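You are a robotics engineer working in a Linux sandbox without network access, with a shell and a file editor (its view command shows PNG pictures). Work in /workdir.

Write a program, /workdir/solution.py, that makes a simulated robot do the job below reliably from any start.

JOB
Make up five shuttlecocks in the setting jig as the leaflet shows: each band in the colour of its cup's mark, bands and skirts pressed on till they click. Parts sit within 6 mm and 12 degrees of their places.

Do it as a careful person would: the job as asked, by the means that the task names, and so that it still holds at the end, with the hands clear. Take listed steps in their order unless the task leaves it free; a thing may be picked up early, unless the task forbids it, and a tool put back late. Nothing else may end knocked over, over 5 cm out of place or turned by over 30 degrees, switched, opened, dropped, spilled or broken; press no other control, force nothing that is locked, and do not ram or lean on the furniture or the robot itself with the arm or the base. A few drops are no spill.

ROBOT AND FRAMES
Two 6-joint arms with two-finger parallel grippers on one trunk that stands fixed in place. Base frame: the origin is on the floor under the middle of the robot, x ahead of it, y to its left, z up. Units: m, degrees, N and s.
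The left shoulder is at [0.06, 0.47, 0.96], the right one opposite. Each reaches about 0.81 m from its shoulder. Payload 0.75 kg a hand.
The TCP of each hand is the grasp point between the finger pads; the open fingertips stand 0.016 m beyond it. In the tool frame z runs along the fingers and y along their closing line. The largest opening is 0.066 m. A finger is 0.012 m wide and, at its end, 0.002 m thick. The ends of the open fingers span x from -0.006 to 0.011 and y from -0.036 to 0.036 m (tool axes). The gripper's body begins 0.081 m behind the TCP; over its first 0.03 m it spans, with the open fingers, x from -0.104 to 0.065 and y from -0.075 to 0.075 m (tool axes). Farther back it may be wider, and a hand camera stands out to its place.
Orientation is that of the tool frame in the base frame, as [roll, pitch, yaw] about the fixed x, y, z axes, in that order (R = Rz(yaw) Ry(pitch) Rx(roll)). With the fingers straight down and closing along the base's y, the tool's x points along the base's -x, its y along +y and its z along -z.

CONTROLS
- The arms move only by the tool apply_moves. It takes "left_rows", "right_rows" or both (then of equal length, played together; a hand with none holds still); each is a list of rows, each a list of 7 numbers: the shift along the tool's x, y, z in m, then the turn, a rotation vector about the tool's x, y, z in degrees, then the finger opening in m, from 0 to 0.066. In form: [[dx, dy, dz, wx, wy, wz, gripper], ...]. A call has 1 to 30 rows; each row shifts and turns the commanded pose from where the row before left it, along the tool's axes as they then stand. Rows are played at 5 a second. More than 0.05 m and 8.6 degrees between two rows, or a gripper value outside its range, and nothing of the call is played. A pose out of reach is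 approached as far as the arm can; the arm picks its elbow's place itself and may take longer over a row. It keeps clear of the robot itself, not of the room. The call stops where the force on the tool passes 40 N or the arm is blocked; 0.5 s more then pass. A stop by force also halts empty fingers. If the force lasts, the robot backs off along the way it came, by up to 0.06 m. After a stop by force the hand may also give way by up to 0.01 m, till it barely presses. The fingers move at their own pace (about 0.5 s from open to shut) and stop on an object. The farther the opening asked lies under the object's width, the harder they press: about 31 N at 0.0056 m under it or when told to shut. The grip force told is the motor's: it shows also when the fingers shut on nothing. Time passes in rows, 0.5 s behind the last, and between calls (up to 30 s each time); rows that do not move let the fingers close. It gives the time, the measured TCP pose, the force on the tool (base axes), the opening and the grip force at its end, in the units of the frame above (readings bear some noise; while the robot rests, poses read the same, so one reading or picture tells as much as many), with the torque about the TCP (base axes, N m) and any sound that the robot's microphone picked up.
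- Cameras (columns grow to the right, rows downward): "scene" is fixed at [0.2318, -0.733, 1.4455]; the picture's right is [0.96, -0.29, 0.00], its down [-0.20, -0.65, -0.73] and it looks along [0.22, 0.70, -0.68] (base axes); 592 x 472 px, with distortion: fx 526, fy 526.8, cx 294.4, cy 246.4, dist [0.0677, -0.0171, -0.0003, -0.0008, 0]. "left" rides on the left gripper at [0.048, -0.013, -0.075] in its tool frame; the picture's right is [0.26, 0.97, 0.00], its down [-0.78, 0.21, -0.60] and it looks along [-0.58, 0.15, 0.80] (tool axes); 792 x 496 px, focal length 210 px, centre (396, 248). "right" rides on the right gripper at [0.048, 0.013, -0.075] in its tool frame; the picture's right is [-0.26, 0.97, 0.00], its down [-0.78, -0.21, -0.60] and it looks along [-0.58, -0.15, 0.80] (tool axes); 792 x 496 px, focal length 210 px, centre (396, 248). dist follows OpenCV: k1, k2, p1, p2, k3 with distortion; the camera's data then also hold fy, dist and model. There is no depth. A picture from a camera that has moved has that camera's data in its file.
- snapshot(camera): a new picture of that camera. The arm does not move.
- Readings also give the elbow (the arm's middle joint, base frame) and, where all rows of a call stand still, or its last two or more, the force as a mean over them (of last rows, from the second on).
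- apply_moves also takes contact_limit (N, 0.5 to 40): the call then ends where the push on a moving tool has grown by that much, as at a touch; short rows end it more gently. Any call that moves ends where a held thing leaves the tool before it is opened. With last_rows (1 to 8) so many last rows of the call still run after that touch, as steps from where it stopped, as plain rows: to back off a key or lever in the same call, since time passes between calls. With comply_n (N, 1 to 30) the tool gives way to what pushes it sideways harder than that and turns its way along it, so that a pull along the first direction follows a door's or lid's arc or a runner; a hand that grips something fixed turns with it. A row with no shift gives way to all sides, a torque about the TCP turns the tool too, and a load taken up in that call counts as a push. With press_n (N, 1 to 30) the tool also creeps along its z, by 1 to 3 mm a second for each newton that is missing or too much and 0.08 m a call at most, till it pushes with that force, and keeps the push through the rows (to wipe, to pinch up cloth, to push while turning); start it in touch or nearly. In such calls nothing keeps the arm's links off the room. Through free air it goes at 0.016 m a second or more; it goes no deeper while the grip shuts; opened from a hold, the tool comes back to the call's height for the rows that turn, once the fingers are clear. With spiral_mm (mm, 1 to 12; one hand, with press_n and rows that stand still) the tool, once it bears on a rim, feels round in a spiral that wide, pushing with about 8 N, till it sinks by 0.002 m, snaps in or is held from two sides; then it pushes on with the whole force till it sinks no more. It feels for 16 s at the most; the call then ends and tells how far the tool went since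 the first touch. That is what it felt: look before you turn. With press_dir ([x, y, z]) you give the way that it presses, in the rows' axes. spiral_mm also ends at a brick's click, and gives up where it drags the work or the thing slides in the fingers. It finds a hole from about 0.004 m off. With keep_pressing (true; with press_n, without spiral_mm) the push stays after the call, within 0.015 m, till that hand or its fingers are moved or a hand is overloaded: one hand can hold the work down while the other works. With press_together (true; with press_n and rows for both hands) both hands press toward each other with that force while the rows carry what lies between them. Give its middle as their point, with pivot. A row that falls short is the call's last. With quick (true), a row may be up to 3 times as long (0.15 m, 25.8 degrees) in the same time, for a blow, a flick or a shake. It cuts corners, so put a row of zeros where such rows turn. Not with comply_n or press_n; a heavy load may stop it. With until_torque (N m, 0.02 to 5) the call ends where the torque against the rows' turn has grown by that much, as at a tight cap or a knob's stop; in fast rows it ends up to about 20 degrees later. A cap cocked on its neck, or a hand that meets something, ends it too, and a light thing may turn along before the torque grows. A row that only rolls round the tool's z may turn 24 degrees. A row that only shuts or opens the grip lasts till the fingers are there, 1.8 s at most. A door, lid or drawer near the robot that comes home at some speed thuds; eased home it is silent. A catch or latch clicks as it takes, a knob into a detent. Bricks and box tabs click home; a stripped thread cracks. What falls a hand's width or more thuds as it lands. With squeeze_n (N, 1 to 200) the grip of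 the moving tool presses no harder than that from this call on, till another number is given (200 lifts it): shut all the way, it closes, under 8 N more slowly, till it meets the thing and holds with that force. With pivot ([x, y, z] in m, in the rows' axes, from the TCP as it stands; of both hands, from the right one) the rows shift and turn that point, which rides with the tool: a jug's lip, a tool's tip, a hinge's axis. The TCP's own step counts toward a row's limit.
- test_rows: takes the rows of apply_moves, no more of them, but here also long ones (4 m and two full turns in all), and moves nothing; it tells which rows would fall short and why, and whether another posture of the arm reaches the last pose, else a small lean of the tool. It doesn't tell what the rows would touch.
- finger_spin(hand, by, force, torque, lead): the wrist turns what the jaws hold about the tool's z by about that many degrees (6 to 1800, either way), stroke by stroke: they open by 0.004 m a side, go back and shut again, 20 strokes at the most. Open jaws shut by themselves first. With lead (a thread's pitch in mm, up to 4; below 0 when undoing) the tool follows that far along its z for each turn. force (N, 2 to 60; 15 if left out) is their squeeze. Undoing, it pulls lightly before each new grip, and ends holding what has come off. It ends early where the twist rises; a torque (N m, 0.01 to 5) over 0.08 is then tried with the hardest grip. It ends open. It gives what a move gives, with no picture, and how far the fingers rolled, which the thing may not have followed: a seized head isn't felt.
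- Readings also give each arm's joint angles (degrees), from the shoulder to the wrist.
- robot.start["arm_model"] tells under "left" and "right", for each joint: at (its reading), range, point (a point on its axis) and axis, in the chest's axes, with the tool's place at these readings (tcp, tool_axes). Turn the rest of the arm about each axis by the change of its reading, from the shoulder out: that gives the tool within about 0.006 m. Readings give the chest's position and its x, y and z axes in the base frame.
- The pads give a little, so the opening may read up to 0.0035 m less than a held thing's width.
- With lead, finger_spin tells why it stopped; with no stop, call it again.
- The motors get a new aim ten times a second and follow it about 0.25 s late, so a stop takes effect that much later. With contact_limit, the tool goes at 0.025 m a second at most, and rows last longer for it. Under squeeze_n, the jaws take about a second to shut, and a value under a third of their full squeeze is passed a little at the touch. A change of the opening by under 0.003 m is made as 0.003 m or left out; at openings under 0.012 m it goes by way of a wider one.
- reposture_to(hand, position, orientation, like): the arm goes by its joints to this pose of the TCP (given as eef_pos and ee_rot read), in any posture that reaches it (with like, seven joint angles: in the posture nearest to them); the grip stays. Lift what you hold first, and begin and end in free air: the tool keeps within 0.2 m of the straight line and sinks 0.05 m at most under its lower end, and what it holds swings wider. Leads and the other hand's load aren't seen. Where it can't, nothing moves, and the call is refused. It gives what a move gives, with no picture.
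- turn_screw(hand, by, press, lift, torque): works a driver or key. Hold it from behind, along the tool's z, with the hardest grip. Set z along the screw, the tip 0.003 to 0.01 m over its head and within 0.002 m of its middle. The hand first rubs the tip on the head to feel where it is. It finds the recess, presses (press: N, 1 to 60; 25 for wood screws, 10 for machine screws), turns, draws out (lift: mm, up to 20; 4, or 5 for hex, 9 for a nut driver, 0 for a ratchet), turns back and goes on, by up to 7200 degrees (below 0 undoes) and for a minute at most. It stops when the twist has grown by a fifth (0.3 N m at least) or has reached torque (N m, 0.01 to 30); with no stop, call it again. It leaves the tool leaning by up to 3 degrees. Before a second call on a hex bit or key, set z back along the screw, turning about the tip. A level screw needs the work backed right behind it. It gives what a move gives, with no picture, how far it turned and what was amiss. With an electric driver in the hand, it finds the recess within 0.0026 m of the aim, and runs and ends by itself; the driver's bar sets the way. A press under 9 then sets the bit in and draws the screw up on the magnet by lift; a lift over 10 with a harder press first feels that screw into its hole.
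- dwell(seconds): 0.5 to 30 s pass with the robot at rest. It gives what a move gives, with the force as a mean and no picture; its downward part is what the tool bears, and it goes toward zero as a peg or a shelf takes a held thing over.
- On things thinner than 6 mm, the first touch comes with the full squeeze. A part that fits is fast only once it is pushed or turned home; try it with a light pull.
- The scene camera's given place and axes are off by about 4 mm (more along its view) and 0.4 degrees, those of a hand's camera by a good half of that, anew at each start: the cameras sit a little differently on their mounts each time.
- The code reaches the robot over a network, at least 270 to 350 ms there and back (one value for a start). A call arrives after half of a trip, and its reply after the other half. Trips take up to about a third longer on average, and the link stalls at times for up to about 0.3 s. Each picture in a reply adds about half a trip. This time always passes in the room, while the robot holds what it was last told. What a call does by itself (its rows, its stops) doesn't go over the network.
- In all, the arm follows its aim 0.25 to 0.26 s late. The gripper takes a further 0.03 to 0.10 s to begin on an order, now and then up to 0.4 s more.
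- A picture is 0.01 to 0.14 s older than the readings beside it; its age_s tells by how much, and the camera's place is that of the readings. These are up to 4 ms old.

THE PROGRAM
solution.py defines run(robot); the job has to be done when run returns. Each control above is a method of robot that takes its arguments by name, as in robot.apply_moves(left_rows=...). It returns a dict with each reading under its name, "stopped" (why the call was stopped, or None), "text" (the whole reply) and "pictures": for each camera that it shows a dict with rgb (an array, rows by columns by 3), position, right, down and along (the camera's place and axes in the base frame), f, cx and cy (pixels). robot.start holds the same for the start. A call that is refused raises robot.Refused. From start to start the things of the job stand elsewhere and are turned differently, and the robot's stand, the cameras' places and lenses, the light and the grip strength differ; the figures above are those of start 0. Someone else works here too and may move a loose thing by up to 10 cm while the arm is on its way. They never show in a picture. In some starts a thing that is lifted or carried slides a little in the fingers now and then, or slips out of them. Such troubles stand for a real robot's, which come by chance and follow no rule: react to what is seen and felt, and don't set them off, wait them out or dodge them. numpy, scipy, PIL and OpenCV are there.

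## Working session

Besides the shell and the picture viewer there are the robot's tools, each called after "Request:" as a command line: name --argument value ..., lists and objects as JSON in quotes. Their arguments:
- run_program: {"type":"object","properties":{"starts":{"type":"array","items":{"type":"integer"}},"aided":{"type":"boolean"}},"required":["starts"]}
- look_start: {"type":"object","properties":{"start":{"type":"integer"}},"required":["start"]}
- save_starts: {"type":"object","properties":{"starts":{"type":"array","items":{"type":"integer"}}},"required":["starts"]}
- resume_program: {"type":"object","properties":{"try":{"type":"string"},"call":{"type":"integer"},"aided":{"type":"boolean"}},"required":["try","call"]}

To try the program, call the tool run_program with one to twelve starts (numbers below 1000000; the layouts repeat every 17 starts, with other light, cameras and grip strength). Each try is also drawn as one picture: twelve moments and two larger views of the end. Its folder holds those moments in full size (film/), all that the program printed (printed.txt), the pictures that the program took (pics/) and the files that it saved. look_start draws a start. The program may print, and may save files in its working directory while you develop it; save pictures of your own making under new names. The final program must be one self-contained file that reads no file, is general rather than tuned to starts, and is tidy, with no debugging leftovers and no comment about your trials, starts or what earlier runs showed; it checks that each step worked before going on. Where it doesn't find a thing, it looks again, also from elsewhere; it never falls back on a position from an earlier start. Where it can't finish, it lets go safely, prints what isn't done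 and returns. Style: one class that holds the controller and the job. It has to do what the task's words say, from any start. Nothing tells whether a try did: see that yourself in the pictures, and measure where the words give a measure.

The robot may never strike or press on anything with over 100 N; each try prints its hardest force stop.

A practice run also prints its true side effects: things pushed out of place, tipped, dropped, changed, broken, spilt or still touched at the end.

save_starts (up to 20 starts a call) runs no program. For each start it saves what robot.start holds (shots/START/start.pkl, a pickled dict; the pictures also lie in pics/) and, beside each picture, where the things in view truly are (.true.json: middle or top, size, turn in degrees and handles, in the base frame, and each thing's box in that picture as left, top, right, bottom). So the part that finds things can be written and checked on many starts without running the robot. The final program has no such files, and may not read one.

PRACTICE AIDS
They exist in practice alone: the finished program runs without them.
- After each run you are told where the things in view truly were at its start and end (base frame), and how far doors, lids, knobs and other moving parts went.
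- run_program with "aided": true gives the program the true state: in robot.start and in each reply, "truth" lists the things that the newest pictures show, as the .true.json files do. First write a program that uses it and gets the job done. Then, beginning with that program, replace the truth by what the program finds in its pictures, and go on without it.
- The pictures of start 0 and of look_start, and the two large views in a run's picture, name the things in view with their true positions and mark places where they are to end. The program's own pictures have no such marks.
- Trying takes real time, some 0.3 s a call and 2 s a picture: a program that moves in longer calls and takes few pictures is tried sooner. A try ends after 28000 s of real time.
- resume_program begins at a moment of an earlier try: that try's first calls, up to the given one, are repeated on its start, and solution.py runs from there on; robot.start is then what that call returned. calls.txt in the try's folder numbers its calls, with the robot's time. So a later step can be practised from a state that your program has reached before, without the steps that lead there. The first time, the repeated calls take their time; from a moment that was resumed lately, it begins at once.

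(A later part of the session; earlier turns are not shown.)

View /workdir/pics/a.png

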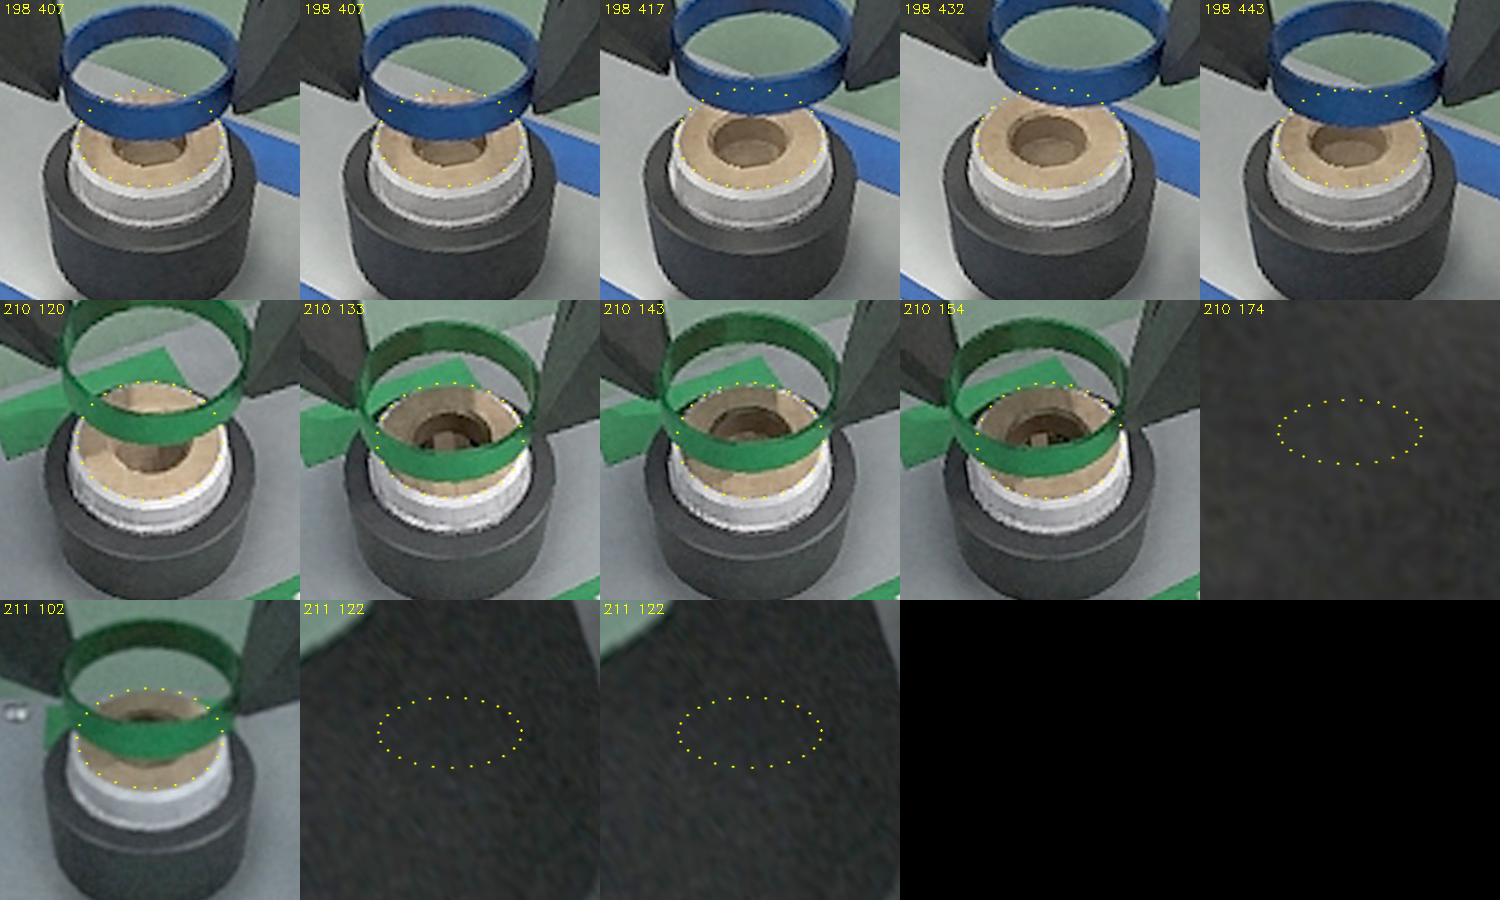

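```bash
cd /workdir; ls; wc -l src/*.py; cat src/d_plan.py
```

```text
__pycache__
at.sh
dev
lg.sh
mk.sh
od2.sh
od3.sh
odd.sh
old
pics
runs
shots
solution.py
src
start0
sum.sh
tools_truth.py
  132 src/a_geom.py
  146 src/b_model.py
  329 src/c_vision.py
  172 src/d_plan.py
  287 src/e_core.py
  261 src/f_find.py
  117 src/g_route.py
  221 src/h_work.py
   10 src/z_run.py
 1675 total


# ---------------------------------------------------------------- heights, grasps and postures

# Height maps have square cells this wide; GROUND holds their places on the table.
CELL = 2
GROUND = lattice(np.arange(-160, 700, CELL), np.arange(-720, 720, CELL), 0).reshape(-1, 1440 // CELL, 3)
# Where there may be room to put a part down: between the trays and the jig, and to the jig's right.
SPARE_SPOTS = np.r_[lattice(57, np.arange(-400, 260, 25)), lattice((140, 220), (-240, -310, -380))]
# The arms work within these joint angles, well away from their stops and from a straight elbow or wrist.
LOWEST, HIGHEST = np.array([(-130, -20, 27, -100, 22, -160), (130, 79.5, 138, 100, 118, 160)]) * DEG
# No command goes past these.
STOPS = np.array([(-170, -40, 20, -170, 21.5, -170), (170, 81, 150, 170, 122, 170)]) * DEG
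# The travel that the shoulder has to have left for pressing.
RESERVE = 3 * DEG
SPINS = pose(axes=about_z(np.arange(0, 360, 12) * DEG))
# Prices weigh one way of doing a thing against another: one more putting down, going into the jig with a steep
# grasp, and coming within a margin of a thing, by more than an overlap in height.
RELAY_PRICE, STEEP_PRICE = 4., 12.
MARGINS = ((2, 3.5, np.inf), (2, 1.5, 30), (6, 1.5, 3), (12, 1.5, 1))


def under(points):
    """The cells of a height map that lie under points."""
    return tuple(np.clip((points[..., axis] - GROUND[0, 0, axis]) / CELL + .5, 0, GROUND.shape[axis] - 1).astype(int)
                 for axis in (0, 1))


def heaped(heights, clouds):
    """A height map with sets of points added to it."""
    heights = heights.copy()
    for points in clouds:
        np.maximum.at(heights, under(points), points[:, 2])
    return heights


def widened(image, by):
    return cv2.dilate(image, cv2.getStructuringElement(cv2.MORPH_ELLIPSE, (2 * (by // CELL) + 1,) * 2))


def with_margins(heights):
    return [widened(heights, margin) for margin, *_ in MARGINS]


def gap(heights, points):
    """How far points can sink before one of them meets a height map."""
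    return (points[..., 2] - heights[under(points)]).min(-1)


def station_heights():
    heights = np.zeros(GROUND.shape[:2], np.float32)
    for middle, half, top, *_ in PLATES:
        heights[(abs(GROUND[..., :2] - middle) <= half).all(-1)] = top + 2
    return heaped(heights, [CUP + (*cup, 0) for cup in CUPS]
                  + [kind.holder + (*seat, 0) for kind in KINDS.values() for seat in kind.seats])


def in_jig(kind, cup):
    return pose((*CUPS[cup], KINDS[kind].fitted))


def seats_for(kind):
    return [pose((*seat, KINDS[kind].seated)) for seat in KINDS[kind].seats]


def body(part):
    return apply(part.pose, KINDS[part.kind].shape)


def middle(part):
    return apply(part.pose, KINDS[part.kind].bulk * UP)


def resting(heights, kind, spots, axes):
    """The poses of a part that is turned this way and let down with its middle over each spot."""
    places = pose(np.c_[spots, np.zeros(len(spots))], axes) @ pose(-KINDS[kind].bulk * UP)
    return lifted(places, -gap(heights, apply(places, KINDS[kind].shape[::7])))


def sits(part, place):
    """Whether a part is at a place, by a good margin."""
    half = KINDS[part.kind].height / 2 * UP
    return length(apply(part.pose, half) - apply(place, half)) < 4.2 and tilt_of(inverse(place) @ part.pose) < 10 * DEG


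def strays(part):
    """Whether a part is off its tray's seats."""
    return not any(sits(part, seat) for seat in seats_for(part.kind))


def upended(kind, place):
    return place @ pose(KINDS[kind].height * UP, about_y(np.pi))


def settled(heights, seats, kind, place):
    """Rounds a measured pose off to a seat or to standing on either end, where it is close to that."""
    if tilt_of(place) > 120 * DEG:
        return upended(kind, settled(heights, seats, kind, upended(kind, place)))
    centre = place @ pose(KINDS[kind].bulk * UP)
    if tilt_of(place) > (12 if kind == 'band' else 6) * DEG:
        return place
    seats = [seat for seat in seats if apart(seat, centre) < 2.5]
    upright = seats[0] if seats else resting(heights, kind, centre[None, :2, 3], np.eye(3))[0]
    return upright if abs(upright[2, 3] - place[2, 3]) < 4 else place


def nuisance(part, place):
    """The price of leaving a part at a place to have it out of the way; that is far from where it is, and in no cup."""
    if apart(place, part.pose) > 80 and abs(place[0, 3] - CUPS[0][0]) > 5:
        return 600 / length(place[:2, 3] - np.mean(CUPS, 0))
    return np.inf


def wobble(height, axes, shifts, turns):
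    """The doubt about a part that may be shifted and turned along these axes about a point of its own axis."""
    effect = np.kron(np.eye(2), axes)
    effect[:3] += np.cross(height * UP, effect[3:], axisb=0, axisc=0)
    return effect @ spread(shifts, np.multiply(turns, DEG)) @ effect.T


def contact(degrees, height, depth, width, opening, shift=0., aside=0., ride=0., steepest=35, extra=0):
    """A way for the fingers to meet a part across its axis, with the tool leaning from that axis by so many degrees.

    They meet it at a height of its axis and at a depth along the tool, where it has a width. They come in from aside
    with an opening; held is the part's pose in the tool. A tapered part rides up by so much for each mm that the
    fingers shut beyond that width.
    """
    tilt, aside = degrees * DEG, aside if degrees < 0 else -aside
    held = pose((FINGERTIPS[0] + shift * np.sin(tilt), 0, depth)) @ inverse(pose(height * UP, about_y(np.pi - tilt)))
    hand = np.r_[hand_shape(opening), hand_shape(min(width + 9, OPEN))[:2 * len(FINGER)] + aside * held[:3, 0]]
    price = extra + min((degrees / 30) ** 2, 1.1 + abs(degrees) / 100)
    return SimpleNamespace(held=held, height=height, width=width, opening=opening, aside=aside, hand=hand,
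                           ride=ride, price=price, steep=abs(degrees) > steepest)


def grasp(kind, degrees):
    """Where a part is held: near its top, or at its foot if the tool comes from that end."""
    if kind == 'cork':
        return contact(degrees, 20.5, 13, 24, 38, shift=3) if abs(degrees) < 35 else contact(degrees, 14, 10, 25, 44)
    if kind == 'band':
        end = np.sign(90 - abs(degrees))
        height = 2.85 + end * np.interp(abs(np.sin(degrees * DEG)), (0, .5, .75, 1), (.55, 1.65, 1.5, .3))
        return contact(degrees, height, 13, 26.5, 38, shift=4 * end)
    if abs(degrees) > 110:
        return contact(degrees, 10, 10, 29, 50) if kind == 'skirt' else contact(degrees, 11, 10, 35, 52)
    if kind == 'skirt':
        return contact(degrees, 64, 7, 61, OPEN, aside=17 * (abs(degrees) < 50), ride=4, steepest=45)
    return contact(degrees, 62, 11, 16, 40, steepest=50)


TILTS = [0] + [side * degrees for degrees in (8, 15, 21, 27, 33, 40, 48, 56, 70, 85, 100, 117, 132, 146, 160)
               for side in (1, -1)]
GRASPS = {kind: [grasp(kind, degrees) for degrees in TILTS] for kind in KINDS}
# A cork that lies on a rim leaves room only for the very tips.
GRASPS['cork'] += [contact(degrees, 15, 14.5, 25, 40, extra=6) for degrees in TILTS if 35 < abs(degrees) < 110]
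# A lying cone can also be taken by its neck, which stands clear of the table.
GRASPS['cone'] += [contact(degrees, 33, 12, 7, 20) for degrees in TILTS if 50 < abs(degrees) < 125]
# The fingertips press a band on its upper edge, and a skirt from within its rim.
PRESSES = {'band': [contact(degrees, 5.7, 16, 14, 23) for degrees in TILTS if abs(degrees) < 50],
           'skirt': [contact(degrees, 67, -4, 15, 40) for degrees in TILTS if abs(degrees) < 50]}


def strain(joints):
    """How awkward postures are, such as with the wrist low over the robot's base; infinite where an arm isn't to go."""
    room = np.minimum(joints - LOWEST, HIGHEST - joints).min(-1)
    _, _, elbow, roll, _, spin = np.moveaxis(joints / DEG, -1, 0)
    price = (38 / elbow) ** 4 + (roll / 50) ** 2 + (spin / 90) ** 2 + .4 * np.exp(-abs(room) / (4 * DEG))
    wrist = forward(joints) @ (0, 0, -HAND, 1)
    return np.where(room > 0, price + 8 * ((wrist[..., 0] < 175) & (wrist[..., 2] < 5)), np.inf)


FULL_JIG = [apply(in_jig(kind, cup), KINDS[kind].shape) for kind, cup in STEPS]
```

```bash
cd /workdir; cat src/h_work.py
```

```text
    # ------------------------------------------------------------ picking up, putting down and pressing

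    def undisturbed(self, arm):
        """Whether the loose cones round the hand still stand where they are believed to."""
        near = [cone for cone in self.loose('cone') if cone is not arm.load and apart(cone.pose, self.tool(arm)) < 170]
        matches = [self.recheck([arm.view], copy(cone)) for cone in near]
        return not any(match.shown > 30 and match.quality < FAINT for match in matches)

    def rise(self, arm, height):
        """Lifts the hand straight up, and makes sure of its command if a move has been cut short."""
        done = self.move(arm, lifted(self.tool(arm), height + 30 * arm.adrift), 4)
        if arm.adrift:
            self.reposture(arm, forward(arm.joints))
        return done

    def holds(self, arm):
        return arm.load is not None and arm.width > .4 * arm.grasp.width

    def pick(self, arm, part, grasp, tool):
        """Takes a part up; on the way down it checks twice that the part is still there."""
        self.use(arm)
        arm.opening = grasp.opening
        tips = apply(tool, hand_shape(arm.opening))[:, 2].min()
        gate = max(body(part)[:, 2].max() - tips, 4) + 2
        aside = grasp.aside * (tool @ grasp.held)[:3, 0] * (tilt_of(part.pose) < 35 * DEG)
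        for step, height in ((self.travel, max(88 - tips, gate + 16)), (self.move, gate + 3)):
            if not step(arm, pose(aside + height * UP) @ tool):
                return False
            before = part.pose
            if self.recheck([self.look(arm)], part).quality < FAINT or not self.undisturbed(arm):
                return False
            tool = carried_along(tool, before, part.pose)
        arm.view = None
        if aside.any():
            ready = self.move(arm, pose(aside + 4 * UP) @ tool, 3) and self.descend(arm, pose(aside) @ tool, 2, 1)
        else:
            ready = self.descend(arm, tool, gate + 2, .7 if arm.opening == OPEN else 2)
        for _ in range(4):
            just_above = lifted(tool, 1.5 if aside.any() else 2.5)
            ready = ready and self.move(arm, just_above, 2) and self.descend(arm, tool, .2, .7)
            if self.tool(arm)[2, 3] > tool[2, 3] - 2.2 and apart(self.tool(arm), tool) < 2:
                break
        if not (ready and self.shut(arm, part.kind) and -6 < arm.width - grasp.width < 3.5):
            return False
        part.pose = tool @ grasp.held @ pose(grasp.ride * max(grasp.width - arm.width, 0) * UP)
        arm.load, arm.held, arm.grasp = part, inverse(self.tool(arm)) @ part.pose, grasp
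        arm.held[1, 3] -= apply(arm.held, grasp.height * UP)[1]
        return self.rise(arm, 10) and self.holds(arm)

    def check_load(self, arm):
        """Looks how the part sits in the fingers and takes that over if it has slid; tells how far it has risen."""
        view, part, before = self.look(arm), arm.load, arm.held
        shift, degrees = KINDS[part.kind].blur
        doubt = wobble(arm.grasp.height, arm.held[:3, :3].T, (1, .3, 2), (1.2, 2, 1))
        sight, outline = (view, inverse(arm.camera) @ arm.held), part_outline(part.kind, part.colour)
        *close, far = (fit([sight], scale * doubt, outline) for scale in (1, .3, 25))
        near = max(close, key=lambda match: match.hits)
        match = far if far.hits > 1.3 * near.hits and far.quality > LIKELY else near
        if match.quality > FAINT and (length(match.step[:3]) > shift or length(match.step[3:5]) > degrees * DEG):
            arm.held = arm.held @ nudge(match.step)
        return (self.tool(arm) @ (arm.held - before))[2, 3]

    def press(self, arm, goal, gate, most):
        """Feeds the tool down to a pose, pushing harder wherever it sticks; tells how far above that pose it ends.

        It pushes only lightly where it sticks high up, and gives up where the tool is drawn aside.
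        """
        going = self.move(arm, lifted(goal, gate + 4), 3) and self.descend(arm, goal, gate, .6)
        push, above = 0, self.tool(arm)[2, 3] - goal[2, 3]
        while going and push <= (most if above < gate / 2 else LIGHT) and above > -gate / 2 and not self.clicked:
            going = self.push_step(arm, lifted(goal, above - 1.4), push)
            if not going or apart(self.tool(arm), goal) > 3.5:
                break
            sunk = above - (self.tool(arm)[2, 3] - goal[2, 3])
            above -= sunk
            if sunk < .6:
                push += min(push + 1, 3)
            elif sunk > 2.2 and push <= LIGHT:
                push = 0
        if going and most > LIGHT:
            self.push_step(arm, self.tool(arm))
        return above

    def put(self, arm, place, cup=None):
        """Sets the held part down at a pose and tells whether it stays there; a band is pressed on at once."""
        part, entry, self.clicked = arm.load, KINDS[arm.load.kind].entry, False
        snug = part.kind != 'cone' and any(apart(place, seat) < 2 for seat in self.seats(part.kind))
        planned = place @ inverse(arm.held)
        if not self.travel(arm, lifted(planned, entry + 14)):
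            return False
        for attempt, offset in enumerate(NUDGES):
            self.check_load(arm)
            goal = pose((*offset, 0)) @ place @ inverse(arm.held)
            joints = self.joints_for(arm, goal)
            if tilt_of(inverse(planned) @ goal) > 18 * DEG or (np.clip(joints, *STOPS) != joints).any():
                return False
            above = self.press(arm, goal, entry + 1, FIRM['band'] if part.kind == 'band' and cup is not None else LIGHT)
            if part.kind == 'skirt':
                above += self.check_load(arm)
            if self.clicked or above < (2.1 + .3 * attempt if snug else 8) or not self.holds(arm):
                break
            self.rise(arm, max(entry + 8 - above, 4))
        else:
            return False
        self.release(arm)
        part.pose = place
        if self.clicked and place[2, 3] > KINDS['cork'].height:
            part.cup = int(length(CUPS - place[:2, 3]).argmin())
        return part.kind == 'band' and cup is not None or self.recheck([self.look(arm)], part).quality > LIKELY

    def release(self, arm):
        """Opens the fingers and lifts them off whatever is between them."""
        if arm.opening < 8:
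            self.grip(arm, arm.width + 12)
        tall, arm.load = arm.load and arm.load.kind == 'skirt', None
        self.rise(arm, 34 if tall else 20)

    def let_go(self, arm):
        """Sets whatever a hand still holds down on a free place, and lifts the open hand clear."""
        if self.holds(arm):
            kind, heights, grasp = arm.load.kind, self.heights(arm.load), copy(arm.grasp)
            maps, grasp.held = with_margins(heights), arm.held
            ways = [self.prices([grasp], place, maps) + (tilt_of(place),) for place in self.free_places(kind, True)]
            ways = [(price[arm.side, 0] + 3 * tilt, tools[arm.side, 0] @ grasp.held) for price, tools, tilt in ways]
            for price, place in sorted(ways, key=lambda way: way[0])[:3]:
                if np.isfinite(price) and self.holds(arm) and self.rise(arm, 10):
                    self.put(arm, place)
        if self.holds(arm):
            clearance = gap(heights, apply(self.tool(arm) @ arm.held, KINDS[kind].shape))
            self.press(arm, lifted(self.tool(arm), -clearance), 8, 1)
        if arm.load:
            arm.view = None
        self.release(arm)

    def press_home(self, part, cup):
        """Presses a band or skirt that sits on its cork; tells whether it has clicked."""
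        maps = with_margins(self.heights(part, *(other for other in self.parts if other.cup == cup)))
        price, tools = self.prices(PRESSES[part.kind], in_jig(part.kind, cup), maps, RESERVE)
        side, way = np.unravel_index((price + [[.5 * arm.parked] for arm in self.arms]).argmin(), price.shape)
        arm, tool, gate, self.clicked = self.arms[side], tools[side, way], 16 if part.kind == 'skirt' else 7, False
        if np.isinf(price[side, way]):
            return False
        self.use(arm)
        arm.opening = PRESSES[part.kind][way].opening
        if self.travel(arm, lifted(tool, gate + 16)) and arm.width < arm.opening + 4:
            self.look(arm)
            self.press(arm, tool, gate, FIRM[part.kind])
            self.grip(arm, .6 * arm.opening)
        self.rise(arm, gate + 20)
        arm.view = None
        if not self.clicked:
            self.failures.append(tool)
            self.refusals += 1
        return self.clicked

    # ------------------------------------------------------------ the job

    def carry_out(self, leg):
        """Does one leg and tells whether it worked; if not, what is still held goes back or to a free place."""
        arm, part = leg.arm, leg.part
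        picked = self.pick(arm, part, leg.grasp, leg.tool)
        if picked and part.kind == 'band':
            self.refusals = 0
        if picked and self.put(arm, leg.place, leg.cup):
            return True
        if arm.load is None or self.holds(arm):
            self.failures.append(leg.place @ inverse(leg.grasp.held) if picked else leg.tool)
        self.let_go(arm)
        return False

    def advance(self, kind, cup):
        """Does the next thing that a step of the leaflet calls for; tells whether it worked, or None if there is none.

        A band that refuses twice to click is taken to be upside down.
        """
        for arm in self.arms:
            arm.view = None
        parts = [part for part in self.loose() if (part.kind, part.colour) == self.wanted(kind, cup)]
        part = next((part for part in parts if sits(part, in_jig(kind, cup))), None)
        if part and kind == 'band' and self.refusals >= 2:
            part.pose = upended(kind, in_jig(kind, cup))
        elif part:
            if kind not in PRESSES or self.press_home(part, cup):
                part.pose, part.cup = in_jig(kind, cup), cup
            return part.cup == cup
        leg = parts and self.next_leg(parts, cup)
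        return self.carry_out(leg) if leg else None

    def unfinished(self):
        done = [(part.kind, part.cup) for part in self.parts]
        return [step for step in STEPS if step not in done]

    def work(self):
        """Always works at the leaflet's first open step; after a setback the table is looked over anew."""
        self.survey(self.find_bearings())
        effort = Counter()
        while self.unfinished():
            kind, cup = step = self.unfinished()[0]
            if effort[step] > PATIENCE:
                raise RuntimeError(f'no {kind} could be fitted in cup {cup + 1}')
            worked = self.advance(kind, cup)
            effort[step] += 15 if worked is None else 1 if worked else 3
            if worked and not self.unfinished():
                worked = self.inspect([self.look_at(spot, 170) for spot in CUPS[::-2]])
            if not worked:
                self.survey([arm.view for arm in self.arms if arm.view])

    def finish(self):
        """Empties the hands, takes them clear of the work and tells what is left to do."""
        for arm in self.arms:
            try:
                if arm.load:
                    self.let_go(arm)
                if not arm.parked:
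                    self.park(arm)
            except (RuntimeError, self.robot.Refused) as error:
                print(f'The {arm.name} arm could not be parked: {error}')
        left = [f'the {kind} of cup {cup + 1}' for kind, cup in self.unfinished()]
        left += ['a band or skirt that was heard to pop off again'] * self.popped
        print(f'Not done: {", ".join(left)}.' if left else 'All five shuttlecocks are made up.')
```

```bash
cd /workdir; cat src/e_core.py src/g_route.py
```

```text
# ---------------------------------------------------------------- the controller and the job

# What lies between an arm's readings and its true pose: joint offsets, sag, slack, and nudges of its base and tool.
OFFSETS, SAG, SLACK, BASE, TOOL = (slice(first, first + 6) for first in range(0, 30, 6))
ARM_DOUBT = spread(np.array([1.5, 1, 1, 3.5, 2.5, 2, 0, .4, .5, .3, .4, 0, .05, .08, .08, .2, .25, .1]) * DEG,
                   [12, 12, 6, .4 * DEG, .4 * DEG, DEG, 1, 1, 1, .2 * DEG, .2 * DEG, 0])
# How far a joint's command has to lead it, by: nothing, the weight on it, the way it moves, that way times the weight.
LEAD = np.array([(0, 0, .15, 0), (0, -.82, .33, .36), (0, -.75, .48, 0),
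                 (0, -.3, .13, 0), (0, -.1, .22, 0), (0, 0, .17, 0)]) * DEG
LEAD_SIGMA = np.array([(.03, 0, .05, 0), (.2, .2, .15, .15), (.2, .25, .15, .15),
                       (.08, .2, .06, 0), (.08, .15, .08, .05), (.05, 0, .08, 0)]) * DEG
# A joint that has less than this to go counts as standing still.
STILL = np.array([.03, .03, .04, .1, .07, .3]) * DEG
# The joints' torque, in N mm, for each radian by which the command leads them.
STIFFNESS = np.array([40, 265, 220, 120, 120, 50]) * 1000.
# Pushes in newtons: the most for setting a part down, the least that counts as hard, and the most for a click.
LIGHT, HARD, FIRM = 3, 9, {'band': 27, 'skirt': 33}
# Squeezes in newtons: the one with which the fingers meet a part, and the one that sets them no limit.
GENTLE, UNLIMITED = 6, 200
# How much of its outline has to be found for a part to count as seen: anywhere, where it was put, or where it was.
SURE, LIKELY, FAINT = .4, .3, .2
# Where a part is tried, one after the other, until it goes in.
NUDGES = [(0, 0), (0, 0), (1.4, 0), (-1.4, 0), (0, 1.4), (0, -1.4)]
# The effort after which a step is given up: a move counts 1, a setback 3, and finding no way 15.
PATIENCE = 70
# The spots that a survey looks at, and the hand's height for each.
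SURVEY = [(20, 380, 200), (170, 370, 200), (150, 170, 240), (0, 185, 130), (0, 75, 130),
          (0, -105, 120), (0, -230, 120), (170, -70, 240), (230, -330, 240), (20, -380, 200)]


def lead_terms(joints, way):
    weight = weight_on(joints)
    return np.stack([np.ones_like(weight), weight, way, way * abs(weight)], -1)


def new_arm(side, name):
    """All that is known about an arm. After a move that is cut short, both are adrift until commanded anew."""
    return SimpleNamespace(
        name=name, side=side, joints=None, width=OPEN, command=None, opening=OPEN, trim=np.zeros(3),
        errors=np.zeros(30), doubt=ARM_DOUBT, lead=LEAD.copy(), lead_doubt=np.array([*map(spread, LEAD_SIGMA)]),
        camera=HAND_CAMERA[name], table=None, view=None, load=None, grasp=None, held=None, parked=False, adrift=False)


class ShuttleJob:
    """Guides the arms by the hands' cameras, keeps track of the parts and works through the leaflet."""

    def __init__(self, robot):
        self.robot = robot
        self.arms = [new_arm(side, name) for side, name in enumerate(SHOULDER)]
        self.station = pose((0, 0, TABLE_HEIGHT))
        self.ground = station_heights()
        self.leaflet = None
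        self.marks = []
        self.parts = []
        self.failures = []
        self.refusals = 0
        self.clicked = self.popped = False
        self.note(robot.start)
        for arm in self.arms:
            arm.command = forward(arm.joints)

    # ------------------------------------------------------------ where the hands truly are

    def note(self, reply):
        """Takes over the readings of a reply; what is known of an arm's slack fades as it moves."""
        self.clicked |= bool(re.search(r'heard:.*(snap|click)', reply['text']))
        self.popped |= bool(re.search(r'heard:.*pop', reply['text']))
        for arm in self.arms:
            axes = Rotation.from_euler('xyz', reply[arm.name + '_ee_rot'], degrees=True).as_matrix()
            joints = backward(pose(np.array(reply[arm.name + '_eef_pos']) * 1000 - SHOULDER[arm.name], axes))
            if arm.joints is not None:
                kept = np.ones(30)
                kept[SLACK] = np.exp(-length(joints - arm.joints) / (60 * DEG))
                arm.errors = arm.errors * kept
                arm.doubt = arm.doubt * np.outer(kept, kept) + ARM_DOUBT * (1 - kept ** 2)
            arm.joints, arm.width = joints, reply[arm.name + '_width'] * 1000
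        return reply

    def base(self, arm, errors):
        return inverse(self.station) @ pose(SHOULDER[arm.name]) @ nudge(errors[BASE])

    def tool(self, arm, joints=None, errors=None):
        """The tool's true pose in the station, by default for the present readings."""
        joints, errors = arm.joints if joints is None else joints, arm.errors if errors is None else errors
        links = joints + errors[OFFSETS] + errors[SLACK] + errors[SAG] * weight_on(joints)
        return self.base(arm, errors) @ forward(links) @ nudge(errors[TOOL])

    def joints_for(self, arm, tool):
        """The readings at which the tool truly has a pose."""
        errors = arm.errors
        links = backward(inverse(self.base(arm, errors)) @ tool @ inverse(nudge(errors[TOOL])))
        joints = links - errors[OFFSETS] - errors[SLACK]
        return joints - errors[SAG] * weight_on(joints)

    def snapshot(self, arm):
        """A view from a hand's camera, with the fingers marked as covering it."""
        view = develop(self.robot.snapshot(camera=arm.name)['pictures'][arm.name], arm.table)
        arm.table, view.pose = view.table, self.tool(arm) @ arm.camera
        return covered(view, [apply(self.tool(arm), hull) for hull in hand_hulls(arm.width)])

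    def scene(self):
        picture = self.robot.snapshot(camera='scene')['pictures']['scene']
        view = develop(picture)
        axes = np.transpose([picture[axis] for axis in ('right', 'down', 'along')])
        view.pose = inverse(self.station) @ pose(np.array(picture['position']) * 1000, axes)
        return view

    def look(self, arm):
        """Takes a picture and learns from the station's edges in it where the hand truly is."""
        view, tool = self.snapshot(arm), self.tool(arm)
        effect = np.array([between(np.eye(4), inverse(self.tool(arm, errors=arm.errors + 1e-4 * change)) @ tool)
                           for change in np.eye(30)]).T / 1e-4
        doubt = effect @ arm.doubt @ effect.T + spread([.15] * 3, [.07 * DEG] * 3)
        if arm.load:
            arm.load.pose = tool @ arm.held
        bare = covered(view, [body(part)[::5] for part in self.parts])
        match = fit([(bare, inverse(arm.camera))], doubt, station_outline(tool))
        view.placed = match.hits >= 40 and match.quality > .2
        if view.placed:
            gain = arm.doubt @ effect.T @ inverse(doubt)
            arm.doubt = arm.doubt - gain @ (doubt - match.doubt) @ gain.T
            arm.errors = arm.errors + gain @ match.step
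            view.pose = self.tool(arm) @ arm.camera
        arm.view = view
        return view

    def calibrate_camera(self, arm):
        """Finds how the camera sits on the hand from the open fingers in its picture."""
        view = develop(self.robot.snapshot(camera=arm.name)['pictures'][arm.name])
        frame = inverse(HAND_CAMERA[arm.name])
        match = fit([(view, frame)], spread([2.5] * 3, [.2 * DEG] * 3), finger_outline(arm.width))
        if match.quality > .5:
            arm.camera = inverse(frame @ nudge(match.step))
        return match.quality > .5

    # ------------------------------------------------------------ moving

    def reposture(self, arm, command):
        """Goes to a commanded pose through free air; afterwards the arm's command is known for certain."""
        position = (command[:3, 3] + SHOULDER[arm.name]) / 1000
        angles = Rotation.from_matrix(command[:3, :3]).as_euler('xyz', degrees=True)
        with suppress(self.robot.Refused):
            self.note(self.robot.reposture_to(hand=arm.name, position=position.tolist(), orientation=angles.tolist()))
            arm.command, arm.adrift = command, False

    def play(self, arm, commands, **options):
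        """Sends commanded poses as rows; tells whether all of them were played."""
        rows = []
        for command in commands:
            step = between(np.eye(4), inverse(arm.command) @ command)
            for pieces in range(int(max(length(step[:3]) / 48, length(step[3:]) / (8.4 * DEG))) + 1, 0, -1):
                step = between(np.eye(4), inverse(arm.command) @ command) / pieces
                shift, degrees = step[:3].round(1), (step[3:] / DEG).round(2)
                rows.append([*(shift / 1000).tolist(), *degrees.tolist(), arm.opening / 1000])
                arm.command = arm.command @ nudge(np.r_[shift, degrees * DEG])
        for first in range(0, len(rows), 30):
            reply = self.note(self.robot.apply_moves(**{arm.name + '_rows': rows[first:first + 30]}, **options))
            if reply['stopped'] or 'approached as far' in reply['text']:
                for each in self.arms:
                    each.command, each.adrift = forward(each.joints), True
                return False
        return True

    def aim_for(self, arm, joints, way):
        """The commanded joints that bring the true ones to a place as they move this way."""
        return np.clip(joints + (lead_terms(joints, way) * arm.lead).sum(-1), *STOPS)

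    def learn_lead(self, arm, way, moved):
        """Refines the friction and droop of the joints that have just moved through free air."""
        terms, lead = lead_terms(arm.joints, way), backward(arm.command) - arm.joints
        for joint in np.flatnonzero(moved):
            doubt = arm.lead_doubt[joint] + spread(LEAD_SIGMA[joint] * .06)
            scatter = terms[joint] @ doubt @ terms[joint] + (.12 * DEG) ** 2
            surprise = np.clip(lead[joint] - terms[joint] @ arm.lead[joint], -2 * scatter ** .5, 2 * scatter ** .5)
            gain = doubt @ terms[joint] / scatter
            arm.lead[joint] += gain * surprise
            arm.lead_doubt[joint] = doubt - np.outer(gain, gain) * scatter

    def ramp(self, arm, aim, stride):
        """Commands that lead evenly from the present one to these commanded joints."""
        count = int(length(between(arm.command, forward(aim))[:3]) / stride) + 1
        return list(forward(np.linspace(backward(arm.command), aim, count + 1)[1:]))

    def line(self, arm, start, goal):
        """The joints along a straight line between two true poses."""
        steps = np.linspace(0, 1, 12)[:, None] * between(start, goal)
        tools = pose(start[:3, 3] + steps[:, :3], Rotation.from_rotvec(steps[:, 3:]).as_matrix() @ start[:3, :3])
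        return np.clip(self.joints_for(arm, tools), *STOPS)

    def follow(self, arm, legs, pace):
        """Moves through free air along lines of joints, slowly near their ends and by pace mm a row between."""
        path, ways, arm.trim = [], [], np.zeros(3)
        for leg in legs:
            shifts, turns = length(np.diff(forward(leg)[:, :3, 3], axis=0)), abs(np.diff(leg, axis=0)).max(1)
            walked, stops = np.r_[0, np.cumsum(np.maximum(shifts, 220 * turns) + 1e-6)], [0]
            first, last = 1 if leg is legs[0] else 6, .5 if leg is legs[-1] else 5
            while stops[-1] < walked[-1]:
                stops.append(stops[-1] + min(pace, first + stops[-1], last + (walked[-1] - stops[-1]) / 2))
            path += list(np.transpose([np.interp(stops[1:], walked, joint) for joint in leg.T]))
            change = leg[-1] - leg[0]
            ways += [np.sign(change) * (abs(change) > STILL)] * (len(stops) - 1)
        commands = list(forward(self.aim_for(arm, np.array(path), np.array(ways))))
        wind_up = self.ramp(arm, self.aim_for(arm, arm.joints, ways[0] * (0, .7, .6, 0, .3, 0)), 2.5)
        done = self.play(arm, wind_up + commands + commands[-1:])
        if done and not arm.adrift:
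            self.learn_lead(arm, ways[-1], abs(change) > .5 * DEG)
        return done

    def move(self, arm, goal, pace=4.):
        return self.follow(arm, [self.line(arm, self.tool(arm), goal)], pace)

    def travel(self, arm, goal):
        """Rises as far as it takes to clear all things, swings across by the joints and comes straight down."""
        start, heights = self.tool(arm), widened(self.heights(arm.load), 14)
        shape = hand_shape(max(arm.width, arm.opening))
        if arm.load:
            shape = np.r_[shape, apply(arm.held, KINDS[arm.load.kind].shape[::3])]
        for level in range(0, 450, 8):
            high = [lifted(end, max(level - end[2, 3], 0)) for end in (start, goal)]
            across = np.linspace(*np.clip(self.joints_for(arm, np.array(high)), *STOPS), 40)
            if gap(heights, apply(self.tool(arm, across), shape)).min() > 12:
                break
        rise = [self.line(arm, start, high[0])] if level > start[2, 3] else []
        fall = [self.line(arm, high[1], goal)] if level > goal[2, 3] else []
        return self.follow(arm, rise + [across] + fall, 30)

    def push_step(self, arm, goal, push=0.):
        """A small step toward a true pose, with so many newtons downward on top of it.

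        In a hard push shoulder and elbow both lean downward: set against each other, they would read as a great force.
        """
        start, joints = self.tool(arm), self.joints_for(arm, pose(arm.trim * (push < HARD)) @ goal)
        way = np.sign(joints - arm.joints) * (abs(joints - arm.joints) > 2 * STILL)
        if push >= HARD:
            way[1:3] = 1, .5
        lever = (forward(joints + 1e-4 * np.eye(6)) - forward(joints))[:, 2, 3] / 1e-4
        commands = self.ramp(arm, self.aim_for(arm, joints - push * lever / STIFFNESS, way), 1.5)
        done = self.play(arm, commands + 2 * commands[-1:])
        if apart(start, self.tool(arm)) < .3:
            arm.trim = np.clip(arm.trim + between(self.tool(arm), goal)[:3] * (.6, .6, 0), -1.2, 1.2)
        return done

    def descend(self, arm, goal, gate, within):
        """Comes down to gate mm above a pose in small steps, each of which also works off the sideways error."""
        for _ in range(7):
            tool = self.tool(arm)
            above = tool[2, 3] - goal[2, 3]
            if above < gate + 1.2 and apart(tool, goal) < within:
                break
            if not self.push_step(arm, lifted(goal, np.clip(above - .3, gate - .7, max(gate, above - 2.5)))):
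                return False
        return True

    def grip(self, arm, opening, **options):
        arm.opening = min(opening, OPEN)
        return self.play(arm, [arm.command] * 2, **options)

    def shut(self, arm, kind):
        """Shuts the fingers. They meet a cork or a band gently at first, as it may be unable to give way."""
        if kind in ('cork', 'band'):
            return all([self.grip(arm, 0, squeeze_n=squeeze) for squeeze in (GENTLE, UNLIMITED)])
        return self.grip(arm, 0)

    def lookout(self, arm, bearing, reach, height, tilt):
        """A pose from the shoulder, facing inward by a bearing, in which the hand's camera overlooks the table."""
        heading = about_z(-np.sign(SHOULDER[arm.name][1]) * bearing)
        place = heading @ (reach, 0, TABLE_HEIGHT + height - SHOULDER[arm.name][2])
        return pose(place, heading @ about_y(np.pi - tilt))

    def park(self, arm):
        """Takes an arm out of the other one's way, high and clear of the work."""
        command = self.lookout(arm, 12 * DEG, 330, 230, 10 * DEG)
        if not any(self.travel(arm, self.tool(arm, backward(command))) for _ in range(2)):
            raise RuntimeError(f'the {arm.name} arm is blocked')
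        self.reposture(arm, command)
        arm.parked = True

    def use(self, arm):
        """Leaves the table to one arm."""
        for other in self.arms:
            if other is not arm and not other.parked:
                self.park(other)
        if arm.parked and arm.adrift:
            self.reposture(arm, arm.command)
        arm.parked = False

    # ------------------------------------------------------------ choosing the part, the arm and the grasp

    def loose(self, kind=None):
        return [part for part in self.parts if part.cup is None and kind in (None, part.kind)]

    def others(self, *parts):
        return [other for other in self.parts if not any(other is part for part in parts)]

    def heights(self, *without):
        """The height map of the station and all parts but the given ones."""
        return heaped(self.ground, map(body, self.others(*without)))

    def seats(self, kind):
        """The places made for a kind of part: on its tray, and in the cups that are ready for it."""
        return seats_for(kind) + [in_jig(kind, cup) for cup in range(len(CUPS)) if self.next_for(cup) == kind]

    def prices(self, grasps, place, maps, reserve=0.):
        """What it costs each arm to hold a part at a pose with each grasp, and the tool's best pose for that."""
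        tools = place @ SPINS @ inverse([grasp.held for grasp in grasps])[:, None]
        price = np.array([strain(self.joints_for(arm, tools) + (0, reserve, 0, 0, 0, 0))
                          + .1 * strain(self.joints_for(arm, lifted(tools, 70)) + (0, 0, 12 * DEG, 0, 0, 0))
                          for arm in self.arms])
        slant = abs(tools[..., 2, 1])
        price += np.where((slant < .75) & (tools[..., 2, 2] < -.3), (slant / .2) ** 2, np.inf)
        for failure in self.failures:
            price += 3 * (abs((tools - failure) * (1, 1, 1, .01)).max((-2, -1)) < .2)
        for number, grasp in enumerate(grasps):
            possible = np.isfinite(price[:, number]).any(0)
            points = apply(tools[number, possible], grasp.hand)
            below, wary = under(points), np.clip((6 - grasp.hand[:, 2]) / 30, 0, 1)
            for (margin, overlap, penalty), heights in zip(MARGINS, maps):
                tight = (points[..., 2] - margin * wary - heights[below]).min(1) < -overlap
                price[:, number, possible] += np.where(tight, penalty, 0)
            price[:, number] += grasp.price
        return price.min(2), tools[np.arange(len(grasps)), price.argmin(2)]

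    def free_places(self, kind, lying):
        """Where a part may be put down for a while: upright, and on request also on its side."""
        spots = SPARE_SPOTS[widened(self.heights(), 28)[under(SPARE_SPOTS)] == 0]
        standing = list(pose(np.c_[spots, np.zeros(len(spots))]))
        places = {'cork': seats_for(kind), 'skirt': self.seats(kind)}.get(kind, standing)
        for heading, tilt in lattice(np.arange(0, 360, 45), KINDS[kind].laid) * DEG if lying else []:
            places += [place for place in resting(0 * self.ground, kind, spots[::3], about_z(heading) @ about_y(tilt))
                       if gap(self.ground, apply(place, KINDS[kind].shape)) > -1]
        others = [body(part) for part in self.others(*(arm.load for arm in self.arms))
                  if part.cup is None or self.next_for(part.cup) != kind]
        others = widened(heaped(0 * self.ground - 9, others), 6)
        return [place for place in places if gap(others, apply(place, KINDS[kind].shape)) > 0]

    def first_leg(self, part, cup, places, relays):
        """The first leg of a part's cheapest way. Its stops are the cup and free places, whose prices are in relays."""
        kind, grasps = part.kind, GRASPS[part.kind]
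        below = [other for other in self.parts if cup is not None and other.cup == cup]
        pick_price, pick_tools = self.prices(grasps, part.pose, with_margins(self.heights(part)))
        home = self.prices(grasps, in_jig(kind, cup or 0), with_margins(self.heights(part, *below)),
                           RESERVE * (kind == 'band'))
        price, tools = map(np.array, zip(home, *relays))
        in_cups = [True] + [place[2, 3] == KINDS[kind].fitted for place in places]
        price[in_cups] += [STEEP_PRICE * grasp.steep for grasp in grasps]
        if cup is None:
            ahead = np.array([np.inf] + [nuisance(part, place) for place in places])
        else:
            ahead = np.array([0] + [np.inf] * len(places))
        for _ in range(4):
            holding = (price + ahead[:, None, None]).min(0)
            ahead = np.minimum(ahead, (price + holding).min((1, 2)) + RELAY_PRICE)
        total = pick_price + price + ahead[:, None, None] - part.pose[1, 3] / 400
        stop, side, hold = np.unravel_index(total.argmin(), total.shape)
        return SimpleNamespace(part=part, arm=self.arms[side], grasp=grasps[hold], tool=pick_tools[side, hold],
                               place=tools[stop, side, hold] @ grasps[hold].held, cup=None if stop else cup,
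                               price=total.min())

    def route(self, parts, cup=None):
        """The first leg of the cheapest way to bring one of the parts into a cup or, with no cup, out of the way.

        The way may lead over free places, at which the part changes hands or is taken with another grasp.
        """
        kind = parts[0].kind
        heights = self.heights(*parts) if len(parts) == 1 else self.heights()
        maps = with_margins(heaped(heights, FULL_JIG if cup is None else []))
        for effort, enough in enumerate((RELAY_PRICE, 5 * RELAY_PRICE, np.inf)):
            places = self.free_places(kind, lying=effort > 1) if effort else []
            relays = [self.prices(GRASPS[kind], place, maps) for place in places]
            best = min((self.first_leg(part, cup, places, relays) for part in parts), key=lambda leg: leg.price)
            if best.price < enough:
                return best
        return None

    def open_route(self, parts, cup):
        """The first leg of a route or, if there is none, of moving aside a loose part that bars it."""
        leg = self.route(parts, cup)
        spots = np.array([middle(part)[:2] for part in parts] + ([] if cup is None else [CUPS[cup]]))
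        for other in sorted(self.loose(), key=lambda other: length(spots - middle(other)[:2]).min())[:len(parts) + 3]:
            aside = not leg and self.route([other])
            if aside:
                other.pose, before = aside.place, other.pose
                leg = self.route(parts, cup) and aside
                other.pose = before
        return leg

    def next_for(self, cup):
        """The kind of part that a cup needs next, if any."""
        return [*KINDS, None][sum(part.cup == cup for part in self.parts)]

    def next_leg(self, parts, cup):
        """What to move next to get one of the parts into a cup: first of all whatever is or will be in the way."""
        kind, full = parts[0].kind, with_margins(heaped(self.ground, FULL_JIG))
        room = apply(in_jig(kind, cup), KINDS[kind].shape)
        for part in filter(strays, self.loose()):
            intrudes = gap(widened(heaped(0 * self.ground, [body(part)]), 4), room) < 0
            shut_in = (kind == 'skirt' and not any(sits(part, seat) for seat in self.seats(part.kind))
                       and self.prices(GRASPS[part.kind], part.pose, full)[0].min() > 5)
            leg = (intrudes or shut_in) and self.open_route([part], cup if any(part is one for one in parts) else None)
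            if leg:
                return leg
        return self.open_route(parts, cup)
```

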